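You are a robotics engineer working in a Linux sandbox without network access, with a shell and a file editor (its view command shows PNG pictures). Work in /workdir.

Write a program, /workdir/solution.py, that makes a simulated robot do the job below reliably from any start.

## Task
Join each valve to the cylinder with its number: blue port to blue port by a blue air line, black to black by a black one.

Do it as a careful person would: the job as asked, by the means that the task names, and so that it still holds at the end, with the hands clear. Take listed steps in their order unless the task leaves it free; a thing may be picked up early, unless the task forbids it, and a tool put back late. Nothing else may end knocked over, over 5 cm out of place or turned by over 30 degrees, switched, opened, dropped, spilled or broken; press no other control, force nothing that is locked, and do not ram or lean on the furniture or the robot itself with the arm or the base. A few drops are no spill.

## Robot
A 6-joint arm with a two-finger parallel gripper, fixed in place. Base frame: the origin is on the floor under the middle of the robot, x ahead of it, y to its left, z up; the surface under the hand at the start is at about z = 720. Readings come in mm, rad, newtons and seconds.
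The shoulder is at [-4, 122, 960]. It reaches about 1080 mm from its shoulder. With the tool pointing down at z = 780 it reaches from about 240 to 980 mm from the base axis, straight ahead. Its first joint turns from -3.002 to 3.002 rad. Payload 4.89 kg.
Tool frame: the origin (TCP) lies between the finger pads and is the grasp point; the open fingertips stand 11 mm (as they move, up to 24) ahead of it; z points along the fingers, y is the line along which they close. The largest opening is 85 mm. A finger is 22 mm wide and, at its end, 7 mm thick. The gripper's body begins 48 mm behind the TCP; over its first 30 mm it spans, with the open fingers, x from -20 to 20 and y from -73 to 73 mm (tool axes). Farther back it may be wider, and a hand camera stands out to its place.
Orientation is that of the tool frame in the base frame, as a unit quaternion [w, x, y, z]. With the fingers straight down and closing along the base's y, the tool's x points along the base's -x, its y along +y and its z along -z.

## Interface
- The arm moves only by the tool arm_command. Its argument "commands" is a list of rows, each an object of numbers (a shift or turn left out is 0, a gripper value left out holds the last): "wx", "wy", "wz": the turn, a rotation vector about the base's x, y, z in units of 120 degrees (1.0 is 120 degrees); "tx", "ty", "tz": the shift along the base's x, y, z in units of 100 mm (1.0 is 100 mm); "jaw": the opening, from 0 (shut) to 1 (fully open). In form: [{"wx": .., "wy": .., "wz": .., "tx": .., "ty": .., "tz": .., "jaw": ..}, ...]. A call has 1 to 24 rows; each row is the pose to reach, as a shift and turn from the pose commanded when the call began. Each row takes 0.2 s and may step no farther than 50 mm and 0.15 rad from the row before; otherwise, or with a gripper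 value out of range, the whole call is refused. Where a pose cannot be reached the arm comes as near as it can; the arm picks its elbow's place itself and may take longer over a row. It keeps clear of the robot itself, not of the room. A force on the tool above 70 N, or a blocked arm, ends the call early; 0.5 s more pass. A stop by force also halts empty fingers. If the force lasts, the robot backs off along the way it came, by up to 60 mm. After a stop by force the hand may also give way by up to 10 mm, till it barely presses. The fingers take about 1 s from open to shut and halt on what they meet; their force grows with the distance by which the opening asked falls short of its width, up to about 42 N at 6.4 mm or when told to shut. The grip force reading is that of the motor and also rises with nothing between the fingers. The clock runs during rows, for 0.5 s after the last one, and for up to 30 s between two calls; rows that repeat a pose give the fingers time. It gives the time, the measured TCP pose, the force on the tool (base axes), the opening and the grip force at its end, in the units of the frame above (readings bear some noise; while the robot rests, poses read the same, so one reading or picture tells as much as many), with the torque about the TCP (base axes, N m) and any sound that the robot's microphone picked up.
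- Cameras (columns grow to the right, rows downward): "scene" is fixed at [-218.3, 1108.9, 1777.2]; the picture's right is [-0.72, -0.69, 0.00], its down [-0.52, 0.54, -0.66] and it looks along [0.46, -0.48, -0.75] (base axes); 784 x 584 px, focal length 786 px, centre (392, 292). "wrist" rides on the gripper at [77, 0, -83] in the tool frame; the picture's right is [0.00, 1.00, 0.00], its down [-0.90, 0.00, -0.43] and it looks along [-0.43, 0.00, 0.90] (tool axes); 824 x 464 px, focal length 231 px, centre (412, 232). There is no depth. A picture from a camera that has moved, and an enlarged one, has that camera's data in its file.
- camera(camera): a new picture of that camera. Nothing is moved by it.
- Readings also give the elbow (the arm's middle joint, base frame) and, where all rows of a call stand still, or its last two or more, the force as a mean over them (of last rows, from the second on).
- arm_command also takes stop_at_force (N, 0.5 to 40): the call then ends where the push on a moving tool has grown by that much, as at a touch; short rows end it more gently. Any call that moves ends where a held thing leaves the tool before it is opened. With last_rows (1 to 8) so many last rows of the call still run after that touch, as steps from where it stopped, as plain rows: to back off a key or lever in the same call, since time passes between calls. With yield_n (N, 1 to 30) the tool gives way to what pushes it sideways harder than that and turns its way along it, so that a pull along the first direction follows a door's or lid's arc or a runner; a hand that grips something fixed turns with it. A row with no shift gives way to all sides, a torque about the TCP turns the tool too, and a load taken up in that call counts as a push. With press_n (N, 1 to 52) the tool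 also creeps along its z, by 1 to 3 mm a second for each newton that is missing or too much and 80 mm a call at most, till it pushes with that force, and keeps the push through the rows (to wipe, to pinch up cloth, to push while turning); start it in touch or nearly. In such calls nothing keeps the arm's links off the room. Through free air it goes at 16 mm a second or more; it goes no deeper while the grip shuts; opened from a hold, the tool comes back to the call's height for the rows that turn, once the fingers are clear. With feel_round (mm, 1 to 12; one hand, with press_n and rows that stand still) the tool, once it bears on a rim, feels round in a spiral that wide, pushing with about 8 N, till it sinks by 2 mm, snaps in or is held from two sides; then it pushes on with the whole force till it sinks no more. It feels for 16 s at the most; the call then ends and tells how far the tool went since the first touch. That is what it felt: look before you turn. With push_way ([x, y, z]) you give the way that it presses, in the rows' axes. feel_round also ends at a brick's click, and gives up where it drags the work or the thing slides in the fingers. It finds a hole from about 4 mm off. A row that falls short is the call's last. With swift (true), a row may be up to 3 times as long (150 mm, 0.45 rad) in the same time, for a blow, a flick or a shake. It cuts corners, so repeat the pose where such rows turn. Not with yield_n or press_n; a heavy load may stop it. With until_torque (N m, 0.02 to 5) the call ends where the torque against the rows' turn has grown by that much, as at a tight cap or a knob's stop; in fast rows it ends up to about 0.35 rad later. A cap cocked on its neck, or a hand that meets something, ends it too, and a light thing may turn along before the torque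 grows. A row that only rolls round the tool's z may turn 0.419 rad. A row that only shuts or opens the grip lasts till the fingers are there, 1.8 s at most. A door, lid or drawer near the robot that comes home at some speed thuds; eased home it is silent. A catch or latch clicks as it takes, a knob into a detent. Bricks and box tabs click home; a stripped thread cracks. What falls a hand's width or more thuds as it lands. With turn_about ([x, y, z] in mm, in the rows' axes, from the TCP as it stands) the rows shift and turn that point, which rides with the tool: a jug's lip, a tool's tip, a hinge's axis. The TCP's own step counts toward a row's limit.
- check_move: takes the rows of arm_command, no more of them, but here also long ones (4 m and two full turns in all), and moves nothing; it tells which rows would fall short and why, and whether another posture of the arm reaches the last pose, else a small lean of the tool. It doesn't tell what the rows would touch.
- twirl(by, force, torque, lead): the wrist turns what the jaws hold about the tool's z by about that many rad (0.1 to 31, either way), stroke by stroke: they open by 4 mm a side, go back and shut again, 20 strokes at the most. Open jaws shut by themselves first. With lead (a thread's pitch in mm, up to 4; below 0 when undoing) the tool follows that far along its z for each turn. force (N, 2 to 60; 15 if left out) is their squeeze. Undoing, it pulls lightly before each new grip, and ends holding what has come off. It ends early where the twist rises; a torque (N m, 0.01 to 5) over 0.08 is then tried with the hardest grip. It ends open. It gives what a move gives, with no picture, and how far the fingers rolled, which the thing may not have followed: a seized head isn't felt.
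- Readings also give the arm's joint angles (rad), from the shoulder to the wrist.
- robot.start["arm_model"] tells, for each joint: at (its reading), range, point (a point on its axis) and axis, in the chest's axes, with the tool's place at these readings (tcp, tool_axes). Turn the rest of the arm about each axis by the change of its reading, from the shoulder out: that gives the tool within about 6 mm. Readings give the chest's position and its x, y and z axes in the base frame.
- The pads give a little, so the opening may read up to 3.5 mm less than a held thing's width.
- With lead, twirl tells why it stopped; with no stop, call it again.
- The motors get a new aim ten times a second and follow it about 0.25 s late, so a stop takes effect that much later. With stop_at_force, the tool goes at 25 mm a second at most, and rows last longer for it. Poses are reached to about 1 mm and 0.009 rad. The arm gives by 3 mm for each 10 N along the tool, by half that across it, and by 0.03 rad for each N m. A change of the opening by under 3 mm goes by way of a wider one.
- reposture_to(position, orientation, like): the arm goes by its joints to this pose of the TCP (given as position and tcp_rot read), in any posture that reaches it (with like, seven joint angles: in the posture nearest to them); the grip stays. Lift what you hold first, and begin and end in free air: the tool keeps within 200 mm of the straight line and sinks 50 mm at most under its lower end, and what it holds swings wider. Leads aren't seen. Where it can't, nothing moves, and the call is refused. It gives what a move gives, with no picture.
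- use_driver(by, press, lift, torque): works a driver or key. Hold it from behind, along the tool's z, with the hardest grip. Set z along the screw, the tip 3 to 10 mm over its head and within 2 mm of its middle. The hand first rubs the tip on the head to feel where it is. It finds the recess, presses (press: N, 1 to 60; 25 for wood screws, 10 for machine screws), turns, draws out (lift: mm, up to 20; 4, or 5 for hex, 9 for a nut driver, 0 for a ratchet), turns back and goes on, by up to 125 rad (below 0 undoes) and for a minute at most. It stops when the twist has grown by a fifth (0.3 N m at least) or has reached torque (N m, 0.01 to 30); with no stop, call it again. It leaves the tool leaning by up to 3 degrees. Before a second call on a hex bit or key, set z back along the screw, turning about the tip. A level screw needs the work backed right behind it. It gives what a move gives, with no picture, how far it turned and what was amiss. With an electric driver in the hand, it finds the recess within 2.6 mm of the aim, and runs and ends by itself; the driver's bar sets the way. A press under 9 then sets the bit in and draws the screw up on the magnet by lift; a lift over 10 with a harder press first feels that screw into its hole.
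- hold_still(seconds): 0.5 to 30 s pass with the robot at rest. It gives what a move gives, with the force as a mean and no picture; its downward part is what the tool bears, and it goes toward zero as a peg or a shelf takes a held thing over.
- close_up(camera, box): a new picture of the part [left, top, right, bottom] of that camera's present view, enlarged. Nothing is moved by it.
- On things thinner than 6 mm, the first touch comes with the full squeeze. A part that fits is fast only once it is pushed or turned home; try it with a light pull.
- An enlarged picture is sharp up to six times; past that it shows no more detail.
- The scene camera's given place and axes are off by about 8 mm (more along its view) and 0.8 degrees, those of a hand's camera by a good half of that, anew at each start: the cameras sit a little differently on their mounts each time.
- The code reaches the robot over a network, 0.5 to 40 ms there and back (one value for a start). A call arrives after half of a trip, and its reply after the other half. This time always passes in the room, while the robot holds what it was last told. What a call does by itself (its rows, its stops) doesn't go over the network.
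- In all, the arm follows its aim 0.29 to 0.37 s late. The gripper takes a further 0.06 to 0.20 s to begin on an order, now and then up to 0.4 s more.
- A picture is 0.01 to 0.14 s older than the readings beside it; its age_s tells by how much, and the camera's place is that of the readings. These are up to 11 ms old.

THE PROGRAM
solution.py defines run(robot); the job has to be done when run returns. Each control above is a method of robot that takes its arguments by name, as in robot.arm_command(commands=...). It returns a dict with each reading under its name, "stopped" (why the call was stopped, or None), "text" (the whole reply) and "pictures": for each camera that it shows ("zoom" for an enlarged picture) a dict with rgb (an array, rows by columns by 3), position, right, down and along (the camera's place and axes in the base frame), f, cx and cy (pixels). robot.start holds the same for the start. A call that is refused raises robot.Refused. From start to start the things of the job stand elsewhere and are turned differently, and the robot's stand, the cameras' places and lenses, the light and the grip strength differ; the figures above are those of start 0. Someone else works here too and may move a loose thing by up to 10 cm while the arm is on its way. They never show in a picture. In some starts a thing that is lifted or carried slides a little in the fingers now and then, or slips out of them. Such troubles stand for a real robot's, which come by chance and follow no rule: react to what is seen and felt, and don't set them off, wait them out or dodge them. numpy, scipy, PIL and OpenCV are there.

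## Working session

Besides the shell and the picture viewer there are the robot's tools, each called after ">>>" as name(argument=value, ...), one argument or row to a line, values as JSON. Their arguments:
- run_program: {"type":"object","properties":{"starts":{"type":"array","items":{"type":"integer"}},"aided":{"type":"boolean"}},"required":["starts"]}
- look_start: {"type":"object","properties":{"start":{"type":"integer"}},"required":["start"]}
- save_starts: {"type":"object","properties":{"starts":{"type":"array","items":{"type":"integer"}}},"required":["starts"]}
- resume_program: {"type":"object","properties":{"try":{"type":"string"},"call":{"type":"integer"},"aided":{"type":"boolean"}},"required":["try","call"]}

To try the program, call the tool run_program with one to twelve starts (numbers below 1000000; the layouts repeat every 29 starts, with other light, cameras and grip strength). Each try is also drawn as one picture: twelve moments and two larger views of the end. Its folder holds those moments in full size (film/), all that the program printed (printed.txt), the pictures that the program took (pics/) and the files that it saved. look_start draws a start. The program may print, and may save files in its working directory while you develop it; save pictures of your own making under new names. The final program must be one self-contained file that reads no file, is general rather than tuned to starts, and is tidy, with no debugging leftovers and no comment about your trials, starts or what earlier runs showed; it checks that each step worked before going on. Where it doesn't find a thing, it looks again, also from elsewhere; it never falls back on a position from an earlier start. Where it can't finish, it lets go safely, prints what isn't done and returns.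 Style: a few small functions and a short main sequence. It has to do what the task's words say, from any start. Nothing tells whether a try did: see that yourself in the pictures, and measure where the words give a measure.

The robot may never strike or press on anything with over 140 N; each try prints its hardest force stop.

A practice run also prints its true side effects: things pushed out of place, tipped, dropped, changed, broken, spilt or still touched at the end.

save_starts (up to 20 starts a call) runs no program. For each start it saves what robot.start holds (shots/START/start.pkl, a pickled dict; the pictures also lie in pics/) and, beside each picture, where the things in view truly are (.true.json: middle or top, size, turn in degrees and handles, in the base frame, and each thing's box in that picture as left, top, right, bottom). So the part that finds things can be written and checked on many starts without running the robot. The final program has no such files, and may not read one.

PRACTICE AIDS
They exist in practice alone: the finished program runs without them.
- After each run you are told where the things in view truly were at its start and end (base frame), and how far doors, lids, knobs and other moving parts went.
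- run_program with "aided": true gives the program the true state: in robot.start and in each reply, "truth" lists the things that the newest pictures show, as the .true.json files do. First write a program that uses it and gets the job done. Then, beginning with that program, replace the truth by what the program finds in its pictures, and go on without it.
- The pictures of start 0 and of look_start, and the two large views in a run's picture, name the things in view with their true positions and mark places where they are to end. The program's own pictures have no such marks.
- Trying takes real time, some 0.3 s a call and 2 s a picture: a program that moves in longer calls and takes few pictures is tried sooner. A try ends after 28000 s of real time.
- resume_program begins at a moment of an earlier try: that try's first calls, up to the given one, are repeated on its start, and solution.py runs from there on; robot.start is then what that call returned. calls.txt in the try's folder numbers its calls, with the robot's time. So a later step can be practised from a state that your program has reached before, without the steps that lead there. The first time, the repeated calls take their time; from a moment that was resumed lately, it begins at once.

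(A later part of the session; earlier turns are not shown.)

```bash
cd /workdir && cat src/e_web.py src/f_plan.py
```

```text
# ---------------------------------------------------------------- the hoses over the blocks

WEB_VIEWS = [(-135, -26), (-50, -26), (0, 7), (50, -26), (135, -26)]    # yaw and tilt in degrees


def photograph_bench(arm, bench):
    sides = [(bearing(-bench.centre) + yaw * DEG, tilt * DEG) for yaw, tilt in WEB_VIEWS]
    return arm.tour([(bench.centre + 30 * UP - 90 * tilt * heading(yaw), 370, yaw, tilt) for yaw, tilt in sides],
                    bench.ports + 30 * UP, 45)


def changes(picture, bench):
    """Two images: where a hose shows that the bare bench lacks, and where one may be."""
    bare = min(bench.bare, key=lambda view: np.linalg.norm(view.camera.position - picture.camera.position))
    rows, columns = np.indices(picture.rgb.shape[:2]) + 0.5
    rays = np.dstack([(np.dstack([columns, rows]) - picture.centre) / picture.focal, np.ones_like(rows)]) @ picture.camera.axes.T
    points = picture.camera.position + rays * (bench.centre[2] - picture.camera.position[2]) / np.minimum(rays[..., 2:], -0.1)
    now, before = (np.log(cv2.GaussianBlur(rgb, (0, 0), 0.6) + 15) for rgb in (picture.rgb, bare.sample(points)))
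    before += np.median(now - before, axis=(0, 1))
    square, usual = np.ones((3, 3), np.uint8), np.percentile(now, 70, axis=(0, 1))
    black = np.clip(((usual - now).min(axis=2) - 0.45) / 0.3, 0, 1)
    blue = np.clip(((now - usual) @ [-1, 0, 1] - 0.35) / 0.3, 0, 1)
    darker = (cv2.erode(before, square) - now).min(axis=2)
    bluer = now @ [-1, 0, 1] - cv2.dilate(before @ [-1, 0, 1], square)
    shows = np.clip(np.maximum(black * darker, blue * bluer) / 0.35, 0, 1)
    return shows, cv2.dilate(np.max([black, blue, darker / 0.7], axis=0), square)


def read_web(pictures, bench):
    """Points, 2 mm apart, in all that has come to be over the blocks since they were bare."""
    floor = Grid.around(bench.centre, bench.along, bench.across, (400, 320), 0.5).points()
    points = np.concatenate([floor.reshape(-1, 3) + height * UP for height in range(-10, 200, 2)])
    votes = np.zeros(len(points))
    for picture in pictures:
        shows, may = changes(picture, bench)
        pixels = picture.project(points).T[::-1] - 0.5
        keep = ndimage.map_coordinates(may, pixels, order=1, cval=1.0) > 0.5
        points, votes = points[keep], votes[keep] + ndimage.map_coordinates(shows, pixels[:, keep], order=1)
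    return points[votes > 0.45 * len(pictures)]


def column(points, port, radius, low, high):
    """Those of the points that lie over a port, between these heights."""
    offset = points - port
    return points[(np.hypot(offset[:, 0], offset[:, 1]) < radius) & (offset[:, 2] > low) & (offset[:, 2] < high)]


def seated(port):
    return Coupling(port + SEAT * UP, -UP)


def standing(views, bench, key):
    """How far over its seat a coupling stands in this port, or None if the port is empty."""
    port, heights = bench.ports[key], np.arange(-3, 12, 0.5)
    centres, axes = seated(port).centre + np.outer(heights, UP), np.tile(-UP, (len(heights), 1))
    score = np.mean([outline_match(view, centres, axes, 1.0) for view in views], axis=0)
    filled = len(column(bench.web, port, 7, 10, 23))
    log('standing', key, filled, score.max(), heights[score.argmax()]) if key in bench.plugged and (filled < 30 or score.max() < 0.33 or heights[score.argmax()] > 2) or key not in bench.plugged and (filled > 10 or score.max() > 0.32) else None
    there = filled > 10 if key in bench.plugged else filled > 30 and score.max() > 0.34
    return heights[(score - 0.008 * np.abs(heights)).argmax()] if there else None
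# ---------------------------------------------------------------- where the hand fits

PAD_HALF_WIDTH, PAD_END = 11.0, 23.4
OPENING = 24.0
FLAT = 32 * DEG     # the least angle between fingers and coupling at which the hand clears the table
LEVEL = 16.0        # how far over its seat a coupling comes in to its port
REACH = 260.0       # how far from its port a line's loose end can lie


@functools.cache
def hand_points(opening):
    """Points all over the hand, in the tool's axes; the gap between the pads counts as part of it."""
    half = opening / 2
    boxes = [(-PAD_HALF_WIDTH, PAD_HALF_WIDTH, half + 7, -14, PAD_END, 2), (-9, 9, half + 13.5, -16, 16, 3),
             (-13, 13, half + 28, -40, -18, 5), (-20, 20, 55, -60, -40, 7), (-20, 20, 68, -85, -60, 7),
             (-37, 37, 42, -240, -88, 10), (-53, -31, 17, -121, -85, 6), (37, 97, 14, -117, -85, 6)]
    span = lambda low, high, step: np.linspace(low, high, int((high - low) / step) + 2)
    points = []
    for low, high, width, back, front, step in boxes:
        block = np.stack(np.meshgrid(span(low, high, step), span(-width, width, step), span(back, front, step)), axis=-1)
        skin = np.ones(block.shape[:3], bool)
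        skin[1:-1, 1:-1, 1:-1] = False
        points.append(block[skin])
    return np.concatenate(points)


@functools.cache
def in_fingers(slant):
    """Where a lying coupling comes to sit in the tool's axes, if the fingers meet its axis at this angle."""
    forward, up = np.array([np.sin(slant), 0, np.cos(slant)]), np.array([np.cos(slant), 0, -np.sin(slant)])
    pad = np.mgrid[-PAD_HALF_WIDTH:PAD_HALF_WIDTH:89j, 0:1, 0:PAD_END:95j].reshape(3, -1).T
    chord = pad[np.abs(pad @ up - (pad @ up).min() - 5.2) < 0.2]
    return Coupling(chord.mean(axis=0) + 2 * forward, forward)


def slant_of(held):
    return np.arctan2(held.axis[0], held.axis[2])


def holding(held, coupling, yaw):
    """The pose, with about this yaw, that brings a held coupling to the place of another one."""
    rough = attitude(yaw, np.arccos(-coupling.axis[2]) - slant_of(held))
    now = rough @ held.axis
    turn = np.cross(now, coupling.axis) / np.sinc(np.arccos(np.clip(now @ coupling.axis, -1, 1)) / np.pi)
    return Pose.placing(held.centre, coupling.centre, Rotation.from_rotvec(turn).as_matrix() @ rough)


@dataclass
class Grip:
    """A way to take a lying coupling. With a skew, the fingers turn it as they shut."""
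    coupling: Coupling
    slant: float = FLAT
    skew: float = 0.0
    gap: float = OPENING
    cost: float = 0.0
    direct: bool = True     # whether it can go into its port as it is taken

    @property
    def opening(self):
        return round(self.gap + 25 * abs(self.skew))

    @property
    def pose(self):
        yaw, rise = bearing(self.coupling.axis) + self.skew, self.coupling.axis[2]
        turned = Coupling(self.coupling.centre, heading(yaw) * np.sqrt(1 - rise ** 2) + rise * UP)
        return holding(in_fingers(self.slant), turned, yaw)


def clutter(arm, pile, grip, own):
    """A cost for what the hand meets when it comes down for this grip; `own` is the coupling to be taken."""
    pose = grip.pose
    if not all(arm.kinematics.reaches(pose.shifted(UP * lift)) for lift in (0, 45)):
        return np.inf
    points = pose.world(hand_points(grip.opening))
    points = points[points[:, 2] < TABLE + 90]
    height, fixed = points[:, 2] - TABLE, pile.grid.read(pile.fixed, points, 0)
    if height.min() < 0 or (height < fixed + 4)[fixed > 0].any():
        return np.inf
    cost = 0.0
    for other in pile.couplings:
        if other is not own:
            level = np.column_stack([points[:, :2], np.maximum(points[:, 2], other.centre[2])])
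            room = min(other.distance(level, -8, 8).min() - BODY_RADIUS, other.distance(level, CONE_END, STEM_END - 2).min() - 4)
            cost += max(0.0, 1.5 - room) ** 2 / 2
    lowest = points[(height < 2 * HOSE_RADIUS + 1) & (grip.coupling.distance(points, -60, STEM_END) > BODY_RADIUS + 3)]
    return cost + 12 * pile.grid.read(pile.hoses, lowest, 0).sum() / max(len(lowest), 20)


def best_grip(arm, bench, pile, coupling, key):
    """The cheapest way to take this coupling to a port, or None."""
    options = []
    jaws = [(0, OPENING, 0), (0, 17, 1.5), (15, OPENING, 1.2), (-15, OPENING, 1.2), (35, OPENING, 7), (-35, OPENING, 7)]
    for slant, (skew, gap, cost) in itertools.product([32, 40, 48, 55, 62, 76, 90, 105, 120], jaws):
        grip = Grip(coupling, slant * DEG, skew * DEG, gap)
        cost += clutter(arm, pile, grip, coupling)
        options.append(replace(grip, cost=cost + 6 + abs(slant - 76) / 60, direct=False))
        if slant < 60 and abs(skew) < 20:
            options.append(replace(grip, cost=cost + ((slant - 32) / 13) ** 2))
    for grip in sorted(options, key=lambda grip: grip.cost):
        if grip.cost < np.inf and (not grip.direct or any(leans(arm, bench, in_fingers(grip.slant), key))):
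            return grip
    return None


def staging_grip(arm, pile, coupling, held, tether):
    """A low grip at a free place near by, where a held coupling can be laid down and taken again."""
    places = pile.grid.points()[::15, ::15][pile.room[::15, ::15] > 40] + UP * BODY_RADIUS
    yaws = np.arange(24) * np.pi / 12
    costs = np.linalg.norm(places - coupling.centre, axis=1)[:, None] / 70
    if tether is None:
        costs = costs + np.abs(wrap(yaws - bearing(coupling.axis))) / 0.7
    else:
        reach = np.linalg.norm((places - tether)[:, :2], axis=1)[:, None]
        costs = costs + np.abs(wrap(yaws - bearing(places - tether)[:, None])) / 0.6 + np.maximum(0, reach - REACH) / 10
    for index in np.argsort(costs, axis=None)[:2500]:
        place = Coupling(places[index // len(yaws)], heading(yaws[index % len(yaws)]))
        if pile.grid.read(pile.hoses, place.at(np.arange(-30.0, 36, 2)), 0).any():
            continue
        fits = lambda slant: all(clutter(arm, pile, Grip(place, slant, skew), coupling) < 0.5 for skew in (0, 0.2, -0.2))
        slant = next(filter(fits, (FLAT, 44 * DEG)), None)
        if slant and fits(max(slant_of(held), FLAT)):
            return Grip(place, slant)
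    raise Trouble("there is no free place to take the coupling anew")


def resting_place(pile, taken, port, outward):
    """Open table for the loose end of a line that is plugged into this port, away from the points `taken`."""
    places = pile.grid.points()[::8, ::8]
    free = cKDTree(np.array([port, *taken])[:, :2]).query(places[..., :2])[0]
    offset = (places - port) * [1, 1, 0]
    reach = np.linalg.norm(offset, axis=2)
    worth = (np.minimum(pile.room[::8, ::8], 110) + np.minimum(free, 45) + 100 * (offset @ outward) / reach
             - np.maximum(0, reach - REACH) - 0.2 * np.maximum(0, REACH - reach))
    return places[np.unravel_index(worth.argmax(), worth.shape)]


def hand_fits(arm, bench, pose, key):
    """Whether the hand keeps clear of the blocks and of the couplings in other ports."""
    hand = hand_points(14)
    points = pose.world(hand)
    floor = np.where(hand[:, 2] < -15, bench.roof(points) + 6, bench.ports[key][2] - 6)
    low = points[points[:, 2] < bench.centre[2] + 50]
    return (arm.kinematics.reaches(pose) and (points[:, 2] > floor).all()
            and all(seated(bench.ports[other]).distance(low, CONE_END + 4, 0).min() > BODY_RADIUS + 3
                    for other in bench.plugged - {key}))


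def way_fits(arm, bench, held, key, lean, offset):
    """Whether the hand fits all along the level way from this offset, and down into the port."""
    pose = holding(held, seated(bench.ports[key]), lean)
    return all(hand_fits(arm, bench, pose.shifted(by), key) for by in [0, *np.linspace(offset, 0, 5) + LEVEL * UP])


def leans(arm, bench, held, key):
    """The sides to which the hand can lean while the held coupling goes into this port."""
    poses = {lean: holding(held, seated(bench.ports[key]), lean) for lean in np.arange(5, 360, 10) * DEG}
    return (lean for lean, pose in poses.items() if hand_fits(arm, bench, pose, key) and arm.kinematics.reaches(pose.shifted(130 * UP)))


def underside(held):
    """A function that tells how far points lie above the hand's underside, with the held coupling upright at the origin."""
    points = holding(held, Coupling(np.zeros(3), -UP), 0.0).world(hand_points(14))
    grid = Grid.around(np.zeros(3), X, Y, (480, 480), 0.25)
    heights = np.full(grid.shape, 1e3)
    np.minimum.at(heights, tuple(np.clip(np.rint(grid.cell(points)), 0, grid.shape[0] - 1).astype(int)), points[:, 2])
    heights = ndimage.minimum_filter(heights, 3)
    return lambda others: others[..., 2] - grid.read(heights, others, 0)


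def from_stretch(points, start, end):
    """How far these points are from a straight stretch, seen from above."""
    share = np.clip((points - start)[:, :2] @ (end - start)[:2] / (np.sum((end - start)[:2] ** 2) + 1e-9), 0, 1)
    return np.linalg.norm((points - start - np.outer(share, end - start))[:, :2], axis=1)


def best_approach(arm, bench, held, key, trailing, failed=()):
    """The hand's lean, and from what offset the coupling comes in level over the port; or None.

    A hose under the coupling is pressed onto the port and one at the stem's height is dragged onto it,
    but a higher one is pushed aside on the level way. The held hose runs to the point `trailing`.
    """
    port = bench.ports[key]
    others = np.reshape([bench.ports[other] for other in bench.plugged - {key}], (-1, 3)) - port
    hoses = column(bench.web, port, 200, 0, 300)[::3] - port
    for other in others:
        hoses = hoses[(from_stretch(hoses, other, other) > 11) | (hoses[:, 2] > other[2] + SEAT - CONE_END)]
    offsets = np.array([np.zeros(3), *[length * heading(way * DEG) for length in (14, 28, 45, 70) for way in range(0, 360, 30)]])
    offsets = [offset for offset in offsets if (from_stretch(others, offset, 0 * offset) > 20).all()]
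    near = lambda distance, reach: np.exp(-(distance / reach) ** 4).sum()
    risks = [0.5 * near(from_stretch(hoses, offset, offset), 12) + 0.5 * near(from_stretch(hoses[hoses[:, 2] < 20], offset, 0 * offset), 8)
             + np.linalg.norm(offset) / 50 + sum(4 * np.exp(-np.sum((offset - other) ** 2) / 900) for _, other in failed)
             for offset in offsets]
    depth, weights = underside(held), np.exp(-np.linalg.norm(hoses, axis=1) / 90) / 6
    yaw, options = arm.kinematics.angles(arm.pose)[0], []
    for lean in leans(arm, bench, held, key):
        cost = (0.6 * abs(arm.kinematics.angles(holding(held, seated(port), lean))[0] - yaw)
                + 3 * max(0.0, heading(lean) @ unit((trailing - port) * [1, 1, 0]) + 0.1)
                + sum(1.5 * np.exp(-(wrap(lean - other) / 0.7) ** 2) for other, _ in failed))
        pressed = np.clip(depth((hoses - SEAT * UP - np.array(offsets)[:, None]) @ Rotation.from_rotvec(lean * UP).as_matrix()) / 30, 0, 2) @ weights
        options += [(cost + 0.4 * pressed[0] + total, lean, offset) for total, offset in zip(0.6 * pressed + risks, offsets)]
    for cost, lean, offset in sorted(options, key=lambda option: option[0]):
        if way_fits(arm, bench, held, key, lean, offset):
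            log('approach', cost, np.round(risks[0], 1), np.round(min(risks), 1))
            return lean, offset
    return None


def pinch_pose(arm, bench, key, cover):
    """Where the fingers, pointing down, take hold of the hose that has these points over a port."""
    port = bench.ports[key]
    near, options = column(bench.web, port, 60, -4, 80), []
    for point, yaw in itertools.product(column(near, port, 24, -1, 30)[::2], np.arange(24) * np.pi / 12):
        pose = Pose.placing(PAD_END * UP, at_height(point, max(point[2] - 8, port[2] + 1.5)), attitude(yaw, 0.0))
        along, aside, up = np.abs((near - point) @ pose.axes).T
        hose = ((along < PAD_HALF_WIDTH) & (aside < 3.5) & (up < 7)).sum()
        in_the_way = ((along < PAD_HALF_WIDTH + 2) & (aside > 6) & (aside < 20) & (near[:, 2] > point[2] - 10)) @ np.exp(-up / 20)
        same = np.mean(np.abs((cover - point) @ pose.axes[:, 1]) < 4.5)
        options.append((min(hose, 50) * same - 1.5 * in_the_way - 2 * abs(arm.kinematics.solve(pose)[1]), pose))
    for _, pose in sorted(options, key=lambda option: -option[0]):
        if hand_fits(arm, bench, pose, key):
            return pose
    raise Trouble("the hose over the port cannot be reached")
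```

```bash
cd /workdir && cat src/c_see.py src/d_hose.py src/e_pile.py
```

```text
# ---------------------------------------------------------------- couplings

@dataclass
class Coupling:
    centre: np.ndarray      # the middle of the body
    axis: np.ndarray        # towards the stem
    clarity: float = 0.0    # how well the pictures show its outline

    def at(self, along):
        return self.centre + np.multiply.outer(along, self.axis)

    def distance(self, points, rear, front):
        """How far these points are from a stretch of the axis."""
        along = np.clip((points - self.centre) @ self.axis, rear, front)
        return np.linalg.norm(points - self.at(along), axis=-1)

    def settled(self):
        """The coupling laid flat on the table, unless it is plainly raised."""
        if self.centre[2] > TABLE + BODY_RADIUS + 2 or abs(self.axis[2]) > 0.14:
            return self
        return replace(self, centre=at_height(self.centre, TABLE + BODY_RADIUS), axis=heading(bearing(self.axis)))


def table_colour(pictures):
    pixels = np.concatenate([picture.rgb[::4, ::4].reshape(-1, 3) for picture in pictures])
    pixels = pixels[(pixels[:, 0] > 1.08 * pixels[:, 2]) & (pixels[:, 0] < 1.6 * pixels[:, 2])]
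    return np.median(pixels[pixels[:, 1] >= np.percentile(pixels[:, 1], 30)], axis=0)


@dataclass
class View(Picture):
    """A picture prepared for one colour of line."""
    layers: np.ndarray      # red, green and blue as log shades of the table, and how much a pixel has the colour
    relief: np.ndarray      # stands out by about 1 on a hose of the colour


def prepared(pictures, colour, table):
    views = []
    for picture in pictures:
        shade = cv2.GaussianBlur(picture.rgb, (0, 0), 0.6) / table
        log = np.log(shade + 0.12)
        blue = np.clip(((shade[..., 2] - shade[..., 0]) / (shade[..., 2] + 0.15) - 0.2) / 0.3, 0, 1)
        black = np.clip((0.72 - shade.mean(axis=2)) / 0.3, 0, 1) * (1 - blue)
        share, relief = (blue, log[..., 2] - log[..., 0]) if colour == "blue" else (black, -log.max(axis=2))
        views.append(View(picture.rgb, picture.camera, picture.focal, picture.centre, np.dstack([log, share]), np.dstack([np.minimum(1.5 * share, 1), relief / 0.3])))
    return views


def coupling_outline():
    """Points on a coupling's edges.

    Columns: along the axis, sideways, towards the camera if that is behind the point, the same if
    it is ahead, the step across the edge (along, sideways), and whether that step leaves the colour.
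    """
    rows = []
    depth = lambda radius, side: np.sqrt(radius ** 2 - side ** 2)
    for side in np.linspace(-5.4, 5.4, 9):
        rows += [(BAND_REAR, side, depth(7.1, side), depth(7.1, side), 1, 0, 1),
                 (BAND_FRONT, side, depth(7.1, side), depth(7.1, side), -1, 0, 1)]
    for side in np.linspace(-3.2, 3.2, 6):
        rows.append((BODY_REAR, side, depth(4.5, side), depth(BODY_RADIUS, side), -1, 0, 1))
    for side in np.linspace(-1.8, 1.8, 3):
        rows += [(BODY_FRONT, side, depth(BODY_RADIUS, side), depth(STEM_RADIUS, side), 1, 0, 1),
                 (STEM_END, side, depth(2.8, side), -depth(2.8, side), 1, 0, 0),
                 (CONE_END, side / 2, depth(HOSE_RADIUS, side / 2), depth(3.2, side / 2), 1, 0, 1)]
    for sign in (-1, 1):
        rows += [(BODY_REAR, sign * 5.6, -4.2, 4.2, -1, 0, 1), (BODY_FRONT, sign * 5.0, 4.9, -4.9, 1, 0, 1)]
        rows += [(along, sign * BODY_RADIUS, 0, 0, 0, sign, 1) for along in np.linspace(-10, 5, 7)]
        rows += [(along, sign * STEM_RADIUS, 0, 0, 0, sign, 0) for along in np.linspace(16, 22.5, 5)]
        rows += [(along, sign * (6.06 + 0.13 * along), 0, 0, 0, sign, 0) for along in np.linspace(-21, -15, 4)]
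    return np.array(rows)


OUTLINE = coupling_outline()


def outline_match(view, centres, axes, width):
    """How well a view shows a coupling at each of these poses, from 0 to 1."""
    along, side, behind, ahead, step_along, step_side, coloured = OUTLINE.T
    sight = view.camera.position - centres
    sideways = unit(np.cross(axes, sight))
    towards = np.cross(sideways, axes)
    height = np.where((sight * axes).sum(axis=1)[:, None] > along, ahead, behind)
    axes, sideways, towards = axes[:, None], sideways[:, None], towards[:, None]
    points = centres[:, None] + along[:, None] * axes + side[:, None] * sideways + height[..., None] * towards
    step = width * (step_along[:, None] * axes + step_side[:, None] * sideways)
    change = view.sample(points - step, view.layers) - view.sample(points + step, view.layers)
    contrast = np.tanh(np.linalg.norm(change[..., :3], axis=2) / 0.6)
    return (np.where(coloured, (contrast + change[..., 3]) / 2, contrast) * view.sees(points)).mean(axis=1)


def fit_coupling(views, guess, shifts, turns, widths, tries=60):
    """The coupling near the guess that the views show best.

    `shifts` and `turns` list the vectors by which its middle and its axis may well be off,
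    `widths` over how many mm the edges are judged, round by round.
    """
    freedom = np.array([[*shift, 0, 0, 0] for shift in shifts] + [[0, 0, 0, *turn] for turn in turns])
    random = np.random.default_rng(0)
    mean, spread = np.zeros(len(freedom)), np.eye(len(freedom))
    for step in widths:
        trials = np.vstack([mean, random.multivariate_normal(mean, spread, tries * len(freedom))])
        change = trials @ freedom
        centres, axes = guess.centre + change[:, :3], unit(guess.axis + change[:, 3:])
        score = np.mean([outline_match(view, centres, axes, step) for view in views], axis=0)
        best = np.argsort(0.002 * (trials ** 2).sum(axis=1) - score)[:6 * len(freedom)]
        mean, spread = trials[best].mean(axis=0), 1.3 * np.cov(trials[best].T) + 0.08 * spread
    return Coupling(centres[best[0]], axes[best[0]], score[best[0]])


def fit_lying(views, guess, reach):
    """Fit a coupling that lies on the table; several views also tell its height and slope."""
    sideways = unit(np.cross(UP, guess.axis))
    shifts, turns = [reach * guess.axis, reach * sideways], [0.06 * reach * sideways]
    if len(views) > 1:
        shifts, turns = shifts + [2.0 * UP], turns + [0.1 * UP]
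    return fit_coupling(views, guess, shifts, turns, np.geomspace(1.2, 0.6, 6))


def refit(fit, views, guess, normal, aside):
    """The better fit: near the guess, or after a wide search in the plane with this normal."""
    square = np.cross(normal, guess.axis)
    rough = fit_coupling(views, guess, [6 * guess.axis, aside * square], [0.4 * square], [1.4], tries=2500)
    return max(fit(guess), fit(rough), key=lambda coupling: coupling.clarity)


def fused(views, points):
    """The colour's layer at these points, in each view that sees them (else nan)."""
    return np.array([np.where(view.sees(points), view.sample(points, view.layers)[..., 3], np.nan) for view in views])


def mean_seen(layers):
    return np.nansum(layers, axis=0) / np.maximum(np.isfinite(layers).sum(axis=0), 1)


def rough_poses(height):
    """Offsets and axes that a coupling may have whose body is found this high over the table."""
    poses = []
    for way, pitch in itertools.product(heading(np.arange(24) * np.pi / 12), np.array([-45, -20, 0, 20, 45, 65]) * DEG):
        axis = way * np.cos(pitch) - UP * np.sin(pitch)
        poses += [(along * axis, axis) for along in (-1, 1, 3, 5) if height + min(STEM_END * axis[2], CONE_END * -axis[2]) > -2]
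    return np.moveaxis(poses, 1, 0)


def find_couplings(views, grid, region):
    """All couplings of the views' colour that rest on this region of the table, or are held over it by hoses."""
    points = grid.points() + np.arange(BODY_RADIUS, 56, 8)[:, None, None, None] * UP
    pattern = annulus(0, 6, 18, grid.scale) - 0.7 * annulus(12, 18, 18, grid.scale)
    blob = np.array([cv2.filter2D(mean_seen(fused(views, level)).astype(np.float32), -1, pattern) * region for level in points])
    candidates = []
    for point in points[tuple(peaks(blob, (3, 9, 9), 0.3, 30).T)]:
        offsets, axes = rough_poses(point[2] - TABLE)
        seeing = [view for view in views if view.sees(point + 20 * axes).all()]
        if len(seeing) >= (2 if point[2] < TABLE + 10 else 3):
            score = np.mean([outline_match(view, point + offsets, axes, 1.4) for view in seeing], axis=0)
            candidates.append((score.max(), seeing, Coupling(point + offsets[score.argmax()], axes[score.argmax()])))
    couplings = []
    for score, seeing, guess in sorted(candidates, key=lambda candidate: -candidate[0]):
        if score > 0.2 and all(other.distance(guess.centre, CONE_END, STEM_END) > 8 for other in couplings):
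            found = fit_lying(seeing, guess, 1.5)
            if found.clarity > 0.32 and all(np.linalg.norm(found.centre - other.centre) > 11 for other in couplings):
                couplings.append(found.settled())
    return couplings
# ---------------------------------------------------------------- hoses

HOSE_LENGTH, HOSE_STEP = 398.0, 5.0
HOSE_TURNS = np.array(list(itertools.product([0, 0.06, -0.06, 0.15, -0.15, 0.28, -0.28, 0.44, -0.44],
                                             [0, 0.09, -0.09, 0.24, -0.24])))
KINKS = np.concatenate([size * heading(np.arange(12) * np.pi / 6)[:, :2] for size in (0.7, 1.3)])   # may be just behind a coupling


@dataclass
class Line:
    ends: tuple             # two couplings; the second is None where the hose was lost from sight
    hose: np.ndarray        # points along its middle, from the first end to the second
    score: float
    lead: float = 0.0

    @property
    def points(self):
        """Points along the hose and its couplings."""
        first, last = [[] if end is None else end.at(np.arange(CONE_END + 4, STEM_END, 4)) for end in self.ends]
        return np.array([*first[::-1], *self.hose, *last])


def hose_match(views, points, ways):
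    """How well the views show a hose through these points in these directions, up to 1."""
    total, count = np.zeros(len(points)), np.zeros(len(points))
    for view in views:
        seen = view.sees(points)
        if seen.any():
            side = unit(np.cross(ways[seen], view.camera.position - points[seen]))
            share, relief = view.sample(points[seen] + np.multiply.outer([-3.6, -0.9, 0.9, 3.6], side), view.relief).T
            edges = np.tanh(relief[:, 1:3].min(axis=1, keepdims=True) - relief[:, [0, 3]])
            total[seen] += (0.6 * edges.max(axis=1) + 0.4 * edges.min(axis=1)) * share[:, 1:3].mean(axis=1)
            count += seen
    return total / (count + 0.3)


def best_per_cell(keys, most):
    """Indices of the first `most` rows of each kind."""
    codes = np.floor(keys).astype(np.int64) @ 1021 ** np.arange(keys.shape[1])
    order = np.argsort(codes, kind="stable")
    rank = np.arange(len(order)) - np.searchsorted(codes[order], codes[order])
    return np.sort(order[rank < most])


def follow_hose(views, start):
    """A beam search along the hose to past its middle. For each step: points, directions, scores, forerunners."""
    points, ways, scores, recent = start.at([CONE_END]), -start.axis[None], np.zeros(1), np.ones(1)
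    steps = [(points, ways, scores, [0])]
    for length in np.arange(0, 0.68 * HOSE_LENGTH, HOSE_STEP):
        side = unit(np.cross(ways, UP + 0.01 * X))
        turns = np.concatenate([HOSE_TURNS, KINKS]) if length < 40 else HOSE_TURNS
        turned = unit(ways[:, None] + turns @ np.stack([side, np.cross(side, ways)], axis=1)).reshape(-1, 3)
        before = np.repeat(np.arange(len(points)), len(turns))
        reached = points[before] + HOSE_STEP * turned
        match = hose_match(views, reached - turned, turned)
        stiffness = 1.2 if length == 0 or abs(length - HOSE_LENGTH / 2) < 40 else 5.0
        bending = np.tile(np.minimum(stiffness * (turns ** 2).sum(axis=1), 1.3), len(points))
        total = scores[before] + match - bending - 0.004 * np.clip(np.abs(reached[:, 2] - TABLE - HOSE_RADIUS), 0, 12)
        lately = 0.7 * recent[before] + 0.3 * match
        keep = np.argsort(-total)
        keep = keep[lately[keep] > 0.12]
        keep = keep[best_per_cell(np.column_stack([reached[keep] / 1.5, turned[keep] / 0.2]), 1)]
        keep = keep[best_per_cell(np.column_stack([reached[keep] / 8, turned[keep] / 0.5]), 3)]
        keep = keep[np.argsort(-lately[keep] - 0.04 * total[keep])[:130]]
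        if not len(keep):
            break
        points, ways, scores, recent = reached[keep], turned[keep], total[keep], lately[keep]
        steps.append((points, ways, scores, before[keep]))
    return steps


def course(steps, count, index):
    """The points that led to this one, back to the coupling."""
    for points, _, _, before in steps[count::-1]:
        yield points[index]
        index = before[index]


def line_between(ends, searches):
    """The best hose of the right length in which the searches from two couplings meet, or None."""
    tips = []
    for steps in searches:
        rows = [np.column_stack([*step[:3], np.full(len(step[0]), count), np.arange(len(step[0]))])
                for count, step in enumerate(steps) if count * HOSE_STEP > 0.28 * HOSE_LENGTH]
        tips.append(np.concatenate([np.zeros((0, 9)), *rows]))
    close = cKDTree(tips[0][:, :3]).sparse_distance_matrix(cKDTree(tips[1][:, :3]), 3.0, output_type="ndarray")
    one, other = tips[0][close["i"]], tips[1][close["j"]]
    gap, way = other[:, :3] - one[:, :3], one[:, 3:6]
    ahead, counts = (gap * way).sum(axis=1), one[:, 7] + other[:, 7]
    excess = counts * HOSE_STEP + ahead - HOSE_LENGTH
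    kink = ((way + other[:, 3:6]) ** 2).sum(axis=1)
    worth = (one[:, 6] + other[:, 6] - 5 * kink - (close["v"] ** 2 - ahead ** 2) / 3 - (excess / 6) ** 2) / counts
    if not (worth > 0.2).any():
        return None
    halves = [list(course(steps, *tip[worth.argmax(), 7:].astype(int))) for steps, tip in zip(searches, (one, other))]
    return Line(ends, np.array(halves[0][::-1] + halves[1][1:]), worth.max())


def pairings(indices, options):
    """All ways to pair off these indices by the options, leaving any of them out."""
    if not indices:
        yield []
        return
    first, rest = indices[0], indices[1:]
    yield from pairings(rest, options)
    for other in rest:
        if (first, other) in options:
            for pairs in pairings([index for index in rest if index != other], options):
                yield [(first, other), *pairs]


def crossings(line, other):
    """How far the line lies above the other one, at each place where they cross."""
    own, others = line.points, other.points
    distance, nearest = cKDTree(others[:, :2]).query(own[:, :2])
    places, count = ndimage.label(distance < 3.5)
    return [np.mean((own[:, 2] - others[nearest, 2])[places == place + 1]) for place in range(count)]


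def loose_line(end, steps):
    """The hose behind a coupling for as far as it is plain to see; None if neither of them is plain."""
    count = np.argmax([scores.max() - 0.35 * count for count, (_, _, scores, _) in enumerate(steps)])
    scores = steps[count][2]
    hose = np.array(list(course(steps, count, scores.argmax()))[::-1])
    return Line((end, None), hose, scores.max() / max(count, 1)) if count > 10 or end.clarity > 0.39 else None


def find_lines(views, couplings):
    """The lines that these couplings belong to; a whole line gets its lead over the best pairing without it."""
    searches = [follow_hose(views, coupling) for coupling in couplings]
    options = {(i, k): line_between((couplings[i], couplings[k]), (searches[i], searches[k]))
               for i, k in itertools.combinations(range(len(couplings)), 2)}
    options = {pair: line for pair, line in options.items() if line is not None and line.score > 0.3}
    shared = {(one, other): np.mean(cKDTree(options[one].hose).query(options[other].hose)[0] < 3)
              for one, other in itertools.combinations(options, 2)}

    def worth(pairs):
        return sum(options[pair].score - 0.2 for pair in pairs) - 0.6 * sum(map(shared.get, itertools.combinations(pairs, 2)))

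    ranked = sorted(pairings(list(range(len(couplings))), options), key=worth, reverse=True)
    best = ranked[0]
    lines = [replace(options[pair], lead=worth(best) - worth(next(pairs for pairs in ranked if pair not in pairs))) for pair in best]
    single = [loose_line(couplings[i], searches[i]) for i in range(len(couplings)) if not any(i in pair for pair in best)]
    return lines + [line for line in single if line is not None]
# ---------------------------------------------------------------- the pile of lines

TALL = 58.0     # the height taken for anything on the table that is neither a line nor a block

# Where the camera aims (towards the robot, away from the blocks) and the hand's tilt in degrees.
PILE_VIEWS = [(150, 170, -8), (0, 190, -16), (-150, 170, -8), (-150, 370, 16), (0, 340, 22), (150, 370, 16)]


@dataclass
class Pile:
    """The loose lines of one colour and what lies around them."""
    lines: list
    grid: Grid
    fixed: np.ndarray       # the height over the table of all that must not be touched
    hoses: np.ndarray       # where hoses lie on the table
    room: np.ndarray        # how far it is to the table's edge or to a fixed thing

    @property
    def couplings(self):
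        return [end for line in self.lines for end in line.ends if end is not None]

    def burden(self, line):
        """At how many places this line lies under another one; a doubtful place counts half."""
        heights = [height for other in self.lines if other is not line for height in crossings(line, other)]
        return np.clip(0.5 - np.array(heights) / 4, 0, 1).sum()


def map_table(views, grid, bench):
    """An empty pile with its maps. The grid's rows run towards the robot."""
    points = grid.points()
    bare = np.zeros(grid.shape, bool)
    for view in views:
        red, green, blue, _ = np.moveaxis(cv2.GaussianBlur(view.sample(points, view.layers), (0, 0), 1.2), 2, 0)
        bare |= view.sees(points) & (np.abs(blue - red) < 0.07) & (np.abs(green - red) < 0.05) & (np.abs(green) < 0.45)
    disc = lambda radius: (annulus(0, radius, radius, grid.scale) > 0).astype(np.uint8)
    bare = cv2.morphologyEx(bare.astype(np.uint8), cv2.MORPH_OPEN, disc(3))
    tall = cv2.morphologyEx(1 - bare, cv2.MORPH_OPEN, disc(14)) > 0
    edge = np.nonzero(bare.mean(axis=1) > 0.3)[0].max() - 3
    tall[edge:] = True
    room = ndimage.distance_transform_edt(~tall) / grid.scale
    tall[edge:] = False
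    fixed = np.zeros(grid.shape)
    fixed[tall] = np.minimum(TALL, bench.relief(points[tall]))
    for key in bench.plugged:
        fixed[np.linalg.norm((points - bench.ports[key])[..., :2], axis=2) < 10] = bench.ports[key][2] + SEAT - CONE_END - TABLE
    return Pile([], grid, fixed, mean_seen(fused(views, points + UP * HOSE_RADIUS)) > 0.6, room)


def photograph_pile(arm, bench, outward, shift):
    return arm.tour([(at_height(bench.centre + across * bench.across + out * outward + shift, TABLE), 390, bearing(-outward), tilt * DEG)
                     for across, out, tilt in PILE_VIEWS])


def read_pile(views, bench, outward, anchors=()):
    """The lines on one side of the blocks; `anchors` are plugged couplings whose hoses may lead there."""
    grid = Grid.around(at_height(bench.centre + 290 * outward, TABLE), bench.along, bench.across, (640, 700), 1.0)
    pile = map_table(views, grid, bench)
    open_table = (ndimage.minimum_filter(pile.fixed, 15) == 0) & ((grid.points() - bench.centre) @ outward > 60)
    couplings = find_couplings(views, grid, open_table)
    lines = find_lines(views, couplings[:10] + list(anchors))
    return replace(pile, lines=[line for line in lines if all(line.ends[0] is not anchor for anchor in anchors)])
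```

>>> run_program(
  starts=[15,22,9,7],
)

```text
start 15: the program ran to its end; ended at 1705 s after 647 calls; force stops 0; side effects: none; picture: runs/022_start15/film.png
truly, at the start (base frame, mm): air line middle [200.0, 642.0, 723.0]; hose coupling middle [249.0, 531.0, 727.0], turned 74.0 degrees; hose coupling middle [286.0, 557.0, 727.0], turned -147.0 degrees; air line middle [64.0, 673.0, 724.0]; hose coupling middle [173.0, 613.0, 727.0], turned -111.0 degrees; hose coupling middle [180.0, 658.0, 727.0], turned -114.0 degrees; air line middle [35.0, 645.0, 724.0]; hose coupling middle [107.0, 548.0, 727.0], turned -136.0 degrees; hose coupling middle [138.0, 580.0, 727.0], turned -6.0 degrees; air line middle [300.0, 850.0, 723.0]; hose coupling middle [306.0, 729.0, 727.0], turned 15.0 degrees; hose coupling middle [350.0, 740.0, 727.0], turned -167.0 degrees; air line middle [601.0, 181.0, 725.0]; hose coupling middle [482.0, 174.0, 727.0], turned 82.0 degrees; hose coupling middle [485.0, 216.0, 727.0], turned 75.0 degrees; air line middle [698.0, 306.0, 723.0]
truly, at the end (base frame, mm): air line middle [405.0, 500.0, 820.0]; hose coupling middle [315.0, 431.0, 774.0], turned -116.0 degrees; hose coupling middle [519.0, 459.0, 780.0], turned 65.0 degrees; air line middle [411.0, 492.0, 821.0]; hose coupling middle [346.0, 400.0, 774.0], turned -156.0 degrees; hose coupling middle [374.0, 604.0, 780.0], turned -100.0 degrees; air line middle [480.0, 413.0, 807.0]; hose coupling middle [471.0, 508.0, 780.0], turned 128.0 degrees; hose coupling middle [377.0, 368.0, 774.0], turned -96.0 degrees; air line middle [383.0, 467.0, 837.0]; hose coupling middle [284.0, 462.0, 774.0], turned -145.0 degrees; hose coupling middle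 [423.0, 556.0, 780.0], turned -176.0 degrees; air line middle [439.0, 425.0, 789.0]; hose coupling middle [344.0, 460.0, 774.0], turned -98.0 degrees; hose coupling middle [547.0, 487.0, 780.0], turned 123.0 degrees; air line middle [397.0, 492.0, 779.0]
Trying again: the coupling slipped out of the fingers.
Trying again: the coupling is no longer where it lay.
Trying again: the coupling slipped out of the fingers.
All eight lines are joined.

start 22: the program ran to its end; ended at 1767 s after 636 calls; force stops 0; side effects: none; picture: runs/022_start22/film.png
truly, at the start (base frame, mm): air line middle [311.0, 641.0, 726.0]; hose coupling middle [363.0, 538.0, 727.0], turned -140.0 degrees; hose coupling middle [399.0, 552.0, 727.0], turned -142.0 degrees; air line middle [271.0, 687.0, 726.0]; hose coupling middle [344.0, 592.0, 727.0], turned 43.0 degrees; hose coupling middle [373.0, 621.0, 727.0], turned 49.0 degrees; air line middle [231.0, 666.0, 724.0]; hose coupling middle [245.0, 545.0, 727.0], turned -164.0 degrees; hose coupling middle [284.0, 559.0, 727.0], turned -167.0 degrees; air line middle [453.0, 839.0, 723.0]; hose coupling middle [498.0, 727.0, 727.0], turned 34.0 degrees; hose coupling middle [536.0, 751.0, 727.0], turned -148.0 degrees; air line middle [656.0, 77.0, 721.0]; hose coupling middle [587.0, 180.0, 727.0], turned 28.0 degrees; hose coupling middle [628.0, 190.0, 727.0], turned 24.0 degrees; air line middle [775.0, 306.0, 723.0]
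truly, at the end (base frame, mm): air line middle [566.0, 507.0, 825.0]; hose coupling middle [516.0, 604.0, 780.0], turned 75.0 degrees; hose coupling middle [488.0, 400.0, 774.0], turned -132.0 degrees; air line middle [605.0, 420.0, 784.0]; hose coupling middle [612.0, 508.0, 780.0], turned 100.0 degrees; hose coupling middle [519.0, 369.0, 774.0], turned -43.0 degrees; air line middle [568.0, 492.0, 810.0]; hose coupling middle [661.0, 459.0, 780.0], turned -78.0 degrees; hose coupling middle [457.0, 431.0, 774.0], turned -126.0 degrees; air line middle [516.0, 545.0, 804.0]; hose coupling middle [426.0, 462.0, 774.0], turned -111.0 degrees; hose coupling middle [564.0, 556.0, 780.0], turned -106.0 degrees; air line middle [580.0, 440.0, 791.0]; hose coupling middle [485.0, 459.0, 774.0], turned -102.0 degrees; hose coupling middle [688.0, 487.0, 781.0], turned 43.0 degrees; air line middle [634.0, 445.0, 807.0]
All eight lines are joined.

start 9: the program ran to its end; ended at 2576 s after 889 calls; force stops 0; side effects: none; picture: runs/022_start9/film.png
truly, at the start (base frame, mm): air line middle [279.0, 697.0, 727.0]; hose coupling middle [294.0, 581.0, 727.0], turned 16.0 degrees; hose coupling middle [338.0, 591.0, 727.0], turned -168.0 degrees; air line middle [167.0, 770.0, 723.0]; hose coupling middle [257.0, 689.0, 727.0], turned 64.0 degrees; hose coupling middle [280.0, 727.0, 727.0], turned -122.0 degrees; air line middle [110.0, 610.0, 723.0]; hose coupling middle [203.0, 532.0, 727.0], turned 62.0 degrees; hose coupling middle [225.0, 571.0, 727.0], turned -120.0 degrees; air line middle [289.0, 786.0, 723.0]; hose coupling middle [368.0, 694.0, 727.0], turned 53.0 degrees; hose coupling middle [396.0, 729.0, 727.0], turned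 -130.0 degrees; air line middle [494.0, 153.0, 716.0]; hose coupling middle [454.0, 267.0, 727.0], turned 7.0 degrees; hose coupling middle [498.0, 272.0, 727.0], turned 7.0 degrees; air line middle [718.0, 400.0, 723.0]
truly, at the end (base frame, mm): air line middle [380.0, 553.0, 778.0]; hose coupling middle [382.0, 436.0, 774.0], turned -123.0 degrees; hose coupling middle [410.0, 640.0, 780.0], turned 163.0 degrees; air line middle [454.0, 545.0, 821.0]; hose coupling middle [351.0, 467.0, 774.0], turned -123.0 degrees; hose coupling middle [554.0, 496.0, 780.0], turned 5.0 degrees; air line middle [458.0, 526.0, 820.0]; hose coupling middle [413.0, 405.0, 775.0], turned -66.0 degrees; hose coupling middle [506.0, 543.0, 780.0], turned -73.0 degrees; air line middle [404.0, 577.0, 797.0]; hose coupling middle [319.0, 498.0, 775.0], turned -124.0 degrees; hose coupling middle [459.0, 591.0, 780.0], turned 161.0 degrees; air line middle [474.0, 567.0, 791.0]; hose coupling middle [582.0, 523.0, 781.0], turned 173.0 degrees; hose coupling middle [379.0, 495.0, 774.0], turned 58.0 degrees; air line middle [468.0, 549.0, 802.0]
Trying again: the coupling does not go into its port.
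Trying again: the coupling does not go into its port.
All eight lines are joined.

start 7: the program ran to its end; ended at 1984 s after 746 calls; force stops 0; side effects: none; picture: runs/022_start7/film.png
truly, at the start (base frame, mm): air line middle [378.0, 762.0, 723.0]; hose coupling middle [445.0, 661.0, 727.0], turned 45.0 degrees; hose coupling middle [477.0, 692.0, 727.0], turned -137.0 degrees; air line middle [270.0, 732.0, 723.0]; hose coupling middle [366.0, 658.0, 727.0], turned 64.0 degrees; hose coupling middle [386.0, 698.0, 727.0], turned -118.0 degrees; air line middle [222.0, 671.0, 723.0]; hose coupling middle [306.0, 585.0, 727.0], turned 56.0 degrees; hose coupling middle [332.0, 621.0, 727.0], turned -126.0 degrees; air line middle [443.0, 838.0, 723.0]; hose coupling middle [523.0, 748.0, 727.0], turned 53.0 degrees; hose coupling middle [551.0, 783.0, 727.0], turned -129.0 degrees; air line middle [646.0, 147.0, 717.0]; hose coupling middle [592.0, 256.0, 727.0], turned 14.0 degrees; hose coupling middle [636.0, 266.0, 727.0], turned 13.0 degrees; air line middle [860.0, 278.0, 723.0]
truly, at the end (base frame, mm): air line middle [594.0, 529.0, 831.0]; hose coupling middle [696.0, 495.0, 780.0], turned -58.0 degrees; hose coupling middle [492.0, 467.0, 774.0], turned -119.0 degrees; air line middle [560.0, 552.0, 807.0]; hose coupling middle [524.0, 435.0, 774.0], turned -120.0 degrees; hose coupling middle [551.0, 640.0, 780.0], turned -58.0 degrees; air line middle [629.0, 460.0, 845.0]; hose coupling middle [555.0, 405.0, 774.0], turned -35.0 degrees; hose coupling middle [648.0, 543.0, 780.0], turned 104.0 degrees; air line middle [538.0, 538.0, 883.0]; hose coupling middle [461.0, 498.0, 774.0], turned -112.0 degrees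; hose coupling middle [599.0, 591.0, 780.0], turned -99.0 degrees; air line middle [595.0, 582.0, 787.0]; hose coupling middle [552.0, 464.0, 774.0], turned 57.0 degrees; hose coupling middle [579.0, 667.0, 780.0], turned 88.0 degrees; air line middle [635.0, 479.0, 789.0]
Trying again: the coupling does not go into its port.
Trying again: the coupling does not go into its port.
Trying again: the coupling slipped out of the fingers.
All eight lines are joined.
```

```bash
cd /workdir && cp -r src dev/src_022 && ls runs | tail -5 && for s in 15 22; do echo == $s; grep -vE "^[0-9]+ (hold|hover|grip|take|first|rest|scene|survey|second|caged|approach)" runs/022_start$s/log.txt | cut -c1-130; done
```

```text
021_start9
022_start15
022_start22
022_start7
022_start9
== 15
44 web 0 5 0 {}
112 plug (0, 1, 3) -110 [0. 0.]
148 pressed [-0.8  0.4 -0.7] snap  it sank and bears again, or is h [ 0.4 -0.5  7.1]
194 stopped stopped in row 10: the force on the tool changed by as much as was asked; the commanded po [ 0.2  0.  -0.3] [471.1 272
194 TROUBLE the coupling slipped out of the fingers
225 web 1 5 588 {}
276 plug (1, 1, 2) 90 [0. 0.]
295 pressed [ 0.6 -0.6  0.2] snap  it sank and bears again, or is h [-0.6 -0.6  7.1]
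325 web 2 5 1180 {}
372 plug (0, 1, 2) -150 [ -7.2 -27. ]
396 pressed [-0.2  0.4 -0.1] snap  it sank and bears again, or is h [ 0.1 -0.4  7.7]
447 plug (1, 1, 0) 110 [0. 0.]
464 pressed [-0.6 -0.4 -0.7] snap  it sank and bears again, or is h [-0.5 -0.9  7.1]
495 web 3 5 2973 {}
540 plug (0, 1, 1) -160 [-27.    7.2]
564 pressed [ 0.   0.7 -0. ] snap  it sank and bears again, or is h [-1.2  0.2  7. ]
620 plug (1, 1, 3) 140 [0. 0.]
643 pressed [-0.4 -0.4 -0.2] snap  it sank and bears again, or is h [-1.1  0.2  6.8]
675 web 4 5 4860 {}
725 plug (0, 1, 0) -170 [-27.   -7.2]
748 pressed [-0.4  0.3 -0.1] snap  it sank and bears again, or is h [-0.8 -0.5  7.2]
802 plug (1, 1, 1) -30 [0. 0.]
822 pressed [-0.  -0.5  0.1] snap  it sank and bears again, or is h [-0.7 -0.3  7.2]
849 web 5 5 6901 {'101': 20}
849 uncover (1, 0, 1) 20 [-1.2 -1.8  9.8]
868 pinch 2.30 [-0.5 -1.   0.5]
875 lifted 2.30 [  0.5   0.1 148.9]
893 web 6 5 6631 {}
953 plug (0, 0, 0) 40 [0. 0.]
979 pressed [-0.8 -0.3  0.3] snap  it sank and bears again, or is h [-0.4 -0.3  6.3]
1032 plug (1, 0, 1) -50 [ 43.5 -11.6]
1052 pressed [-0.1 -0.   0.1] snap  it sank and bears again, or is h [-0.5 -0.7  7.6]
1079 web 7 5 9403 {}
1117 plug (0, 0, 1) -10 [0. 0.]
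1142 pressed [-0.6 -0.3  0.4] snap  it sank and bears again, or is h [-0.8 -0.4  6.9]
1194 plug (1, 0, 3) -60 [13.5  3.6]
1198 plug (1, 0, 3) -50 [-11.6  43.5]
1215 pressed [-0.6  0.2 -0. ] snap  it sank and bears again, or is h [-0.9 -0.7  7.4]
1243 web 8 5 13672 {}
1250 TROUBLE the coupling is no longer where it lay
1283 web 9 5 13580 {}
1342 plug (0, 0, 2) 20 [0. 0.]
1367 pressed [-0.5 -0.2  0.5] snap  it sank and bears again, or is h [-0.8 -0.6  7.2]
1422 plug (1, 0, 0) 80 [-31.8 -31.8]
1448 pressed [ 0.2 -0.6 -0.3] snap  it sank and bears again, or is h [-1.1 -0.6  7. ]
1478 web 10 5 18736 {'102': 4}
1523 plug (0, 0, 3) -10 [0. 0.]
1548 pressed [-0.4 -0.4  0.2] snap  it sank and bears again, or is h [-0.3 -0.2  7.4]
1592 stopped stopped in row 10: the held thing left the tool; the commanded pose is now the measured on [-0.2  0.2  1.3] [202.9 63
1592 TROUBLE the coupling slipped out of the fingers
1619 web 11 5 20990 {'102': 2}
1659 plug (1, 0, 2) -100 [ 31.8 -31.8]
1665 plug (1, 0, 2) -110 [ 19.8 -19.8]
1680 pressed [-0.5  0.3 -0.1] snap  it sank and bears again, or is h [-1.6 -0.3  6.6]
1705 web 12 5 26278 {}
== 22
46 web 0 5 0 {}
112 plug (0, 1, 3) -90 [0. 0.]
136 pressed [-0.6  1.1  0.2] snap  it sank and bears again, or is h [-0.6 -0.2  6.8]
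191 plug (1, 1, 2) 110 [0. 0.]
215 pressed [-0.  -1.5  0. ] snap  it sank and bears again, or is h [-0.7 -0.   7.3]
248 web 1 5 1284 {'011': 1}
265 stopped stopped in row 7: the force on the tool changed by as much as was asked; the commanded pos [-0.5 -0.1  0.5] [595.3 164
296 plug (0, 1, 2) -90 [11.6 43.5]
310 plug (0, 1, 2) -160 [ -7.2 -27. ]
327 pressed [ 0.5  0.8 -0.2] snap  it sank and bears again, or is h [-0.3 -0.5  6.9]
382 plug (1, 1, 0) 30 [0. 0.]
407 pressed [-1.5 -2.1  0.4] snap  it sank and bears again, or is h [0.2 0.3 8.3]
438 web 2 5 2890 {'010': 54, '011': 20}
438 uncover (0, 1, 1) 10 [ 0.3  5.6 10.1]
456 pinch 2.90 [1.2 0.1 0.8]
461 stopped stopped in row 11: the force on the tool changed by as much as was asked; the commanded po [-1.3  0.6 -1.8] [521.6 433
461 lifted 2.90 [-3.1 -0.7 84.4]
485 web 3 5 2985 {'011': 21}
485 uncover (0, 1, 1) 19 [2.4 1.2 4.9]
503 pinch 2.70 [ 1.4  1.  -0.9]
510 stopped stopped in row 17: the force on the tool changed by as much as was asked; the commanded po [ 0.2  0.5 -1.5] [477.3 470
510 lifted 2.70 [-53.   47.7 124.4]
532 web 4 5 3592 {'001': 9, '010': 2, '011': 34}
532 uncover (0, 1, 1) 31 [2.8 5.3 5.5]
546 pinch 0.00 [ 0.7 -0.5 -1.2]
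554 lifted 0.00 [ 10.4 -88.7 150. ]
578 web 5 5 3430 {'010': 89, '011': 26}
578 standing (0, 1, 0) 24 0.25 -3.00
624 plug (0, 1, 1) -160 [-19.8 -19.8]
649 pressed [ 0.8  0.5 -0.1] snap  it sank and bears again, or is h [ 0.  -1.3  7.4]
705 plug (1, 1, 3) -60 [0. 0.]
734 pressed [-1.3 -0.3  2.1] None  it sank and bears again, or is h [-0.8  0.5  9.1]
740 plug (1, 1, 3) -100 [-31.8 -31.8]
756 pressed [-0.2  0.3 -0.3] snap  it sank and bears again, or is h [-0.5 -0.5  8.1]
783 web 6 5 5374 {'010': 86}
783 standing (0, 1, 0) 18 0.25 -3.00
783 uncover (0, 1, 0) 86 [-0.9 -4.4  6.8]
802 pinch 2.50 [ 2.1 -1.8 -0.6]
808 lifted 2.50 [ -2.1   0.3 148.3]
829 web 7 5 5332 {}
878 plug (0, 1, 0) -160 [ 9.9 -9.9]
903 pressed [ 0.2  0.3 -0.3] snap  it sank and bears again, or is h [-0.7 -0.2  7.5]
957 plug (1, 1, 1) -40 [0. 0.]
977 pressed [-0.6 -0.5 -0.6] snap  it sank and bears again, or is h [-1.5 -1.2  7.5]
1006 web 8 5 7545 {}
1067 plug (0, 0, 0) 80 [0. 0.]
1092 pressed [ 0.6 -0.1  0.1] snap  it sank and bears again, or is h [-0.2 -1.4  7.2]
1147 plug (1, 0, 1) -90 [0. 0.]
1165 pressed [-0.8 -0.4 -0.4] snap  it sank and bears again, or is h [-2.  -0.8  7.8]
1192 web 9 5 10081 {}
1232 plug (0, 0, 1) 10 [0. 0.]
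1257 pressed [-0.1 -0.8  0.3] snap  it sank and bears again, or is h [-0.3 -0.4  7.5]
1331 plug (1, 0, 3) -80 [0. 0.]
1346 pressed [-0.4  0.2 -0.3] snap  it sank and bears again, or is h [-0.8 -1.5  6.7]
1374 web 10 5 15215 {}
1417 plug (0, 0, 2) 10 [0. 0.]
1442 pressed [-0.2 -0.7 -0.2] snap  it sank and bears again, or is h [-0.2 -0.7  7.1]
1495 plug (1, 0, 0) 80 [-49.5 -49.5]
1521 pressed [ 0.2 -0.7  0.2] snap  it sank and bears again, or is h [-1.2 -0.2  7.3]
1553 web 11 5 22168 {'102': 11}
1553 standing (1, 0, 2) 15 0.32 9.00
1553 uncover (1, 0, 2) 10 [ 2.6 -1.3  6.8]
1570 pinch 3.30 [0.  0.8 0.7]
1573 stopped stopped in row 7: the force on the tool changed by as much as was asked; the commanded pos [ 1.5  0.9 -2.5] [548.3 54
1573 lifted 3.30 [ 0.9 -0.4 51.2]
1598 web 12 5 22236 {'102': 6}
1643 plug (0, 0, 3) 20 [0. 0.]
1667 pressed [-0.2 -1.1  0.1] snap  it sank and bears again, or is h [-1.  -0.5  7.2]
1721 plug (1, 0, 2) -90 [11.6 43.5]
1740 pressed [-0.6  0.4 -0.4] snap  it sank and bears again, or is h [-0.9 -2.   7.9]
1767 web 13 5 28031 {}
```

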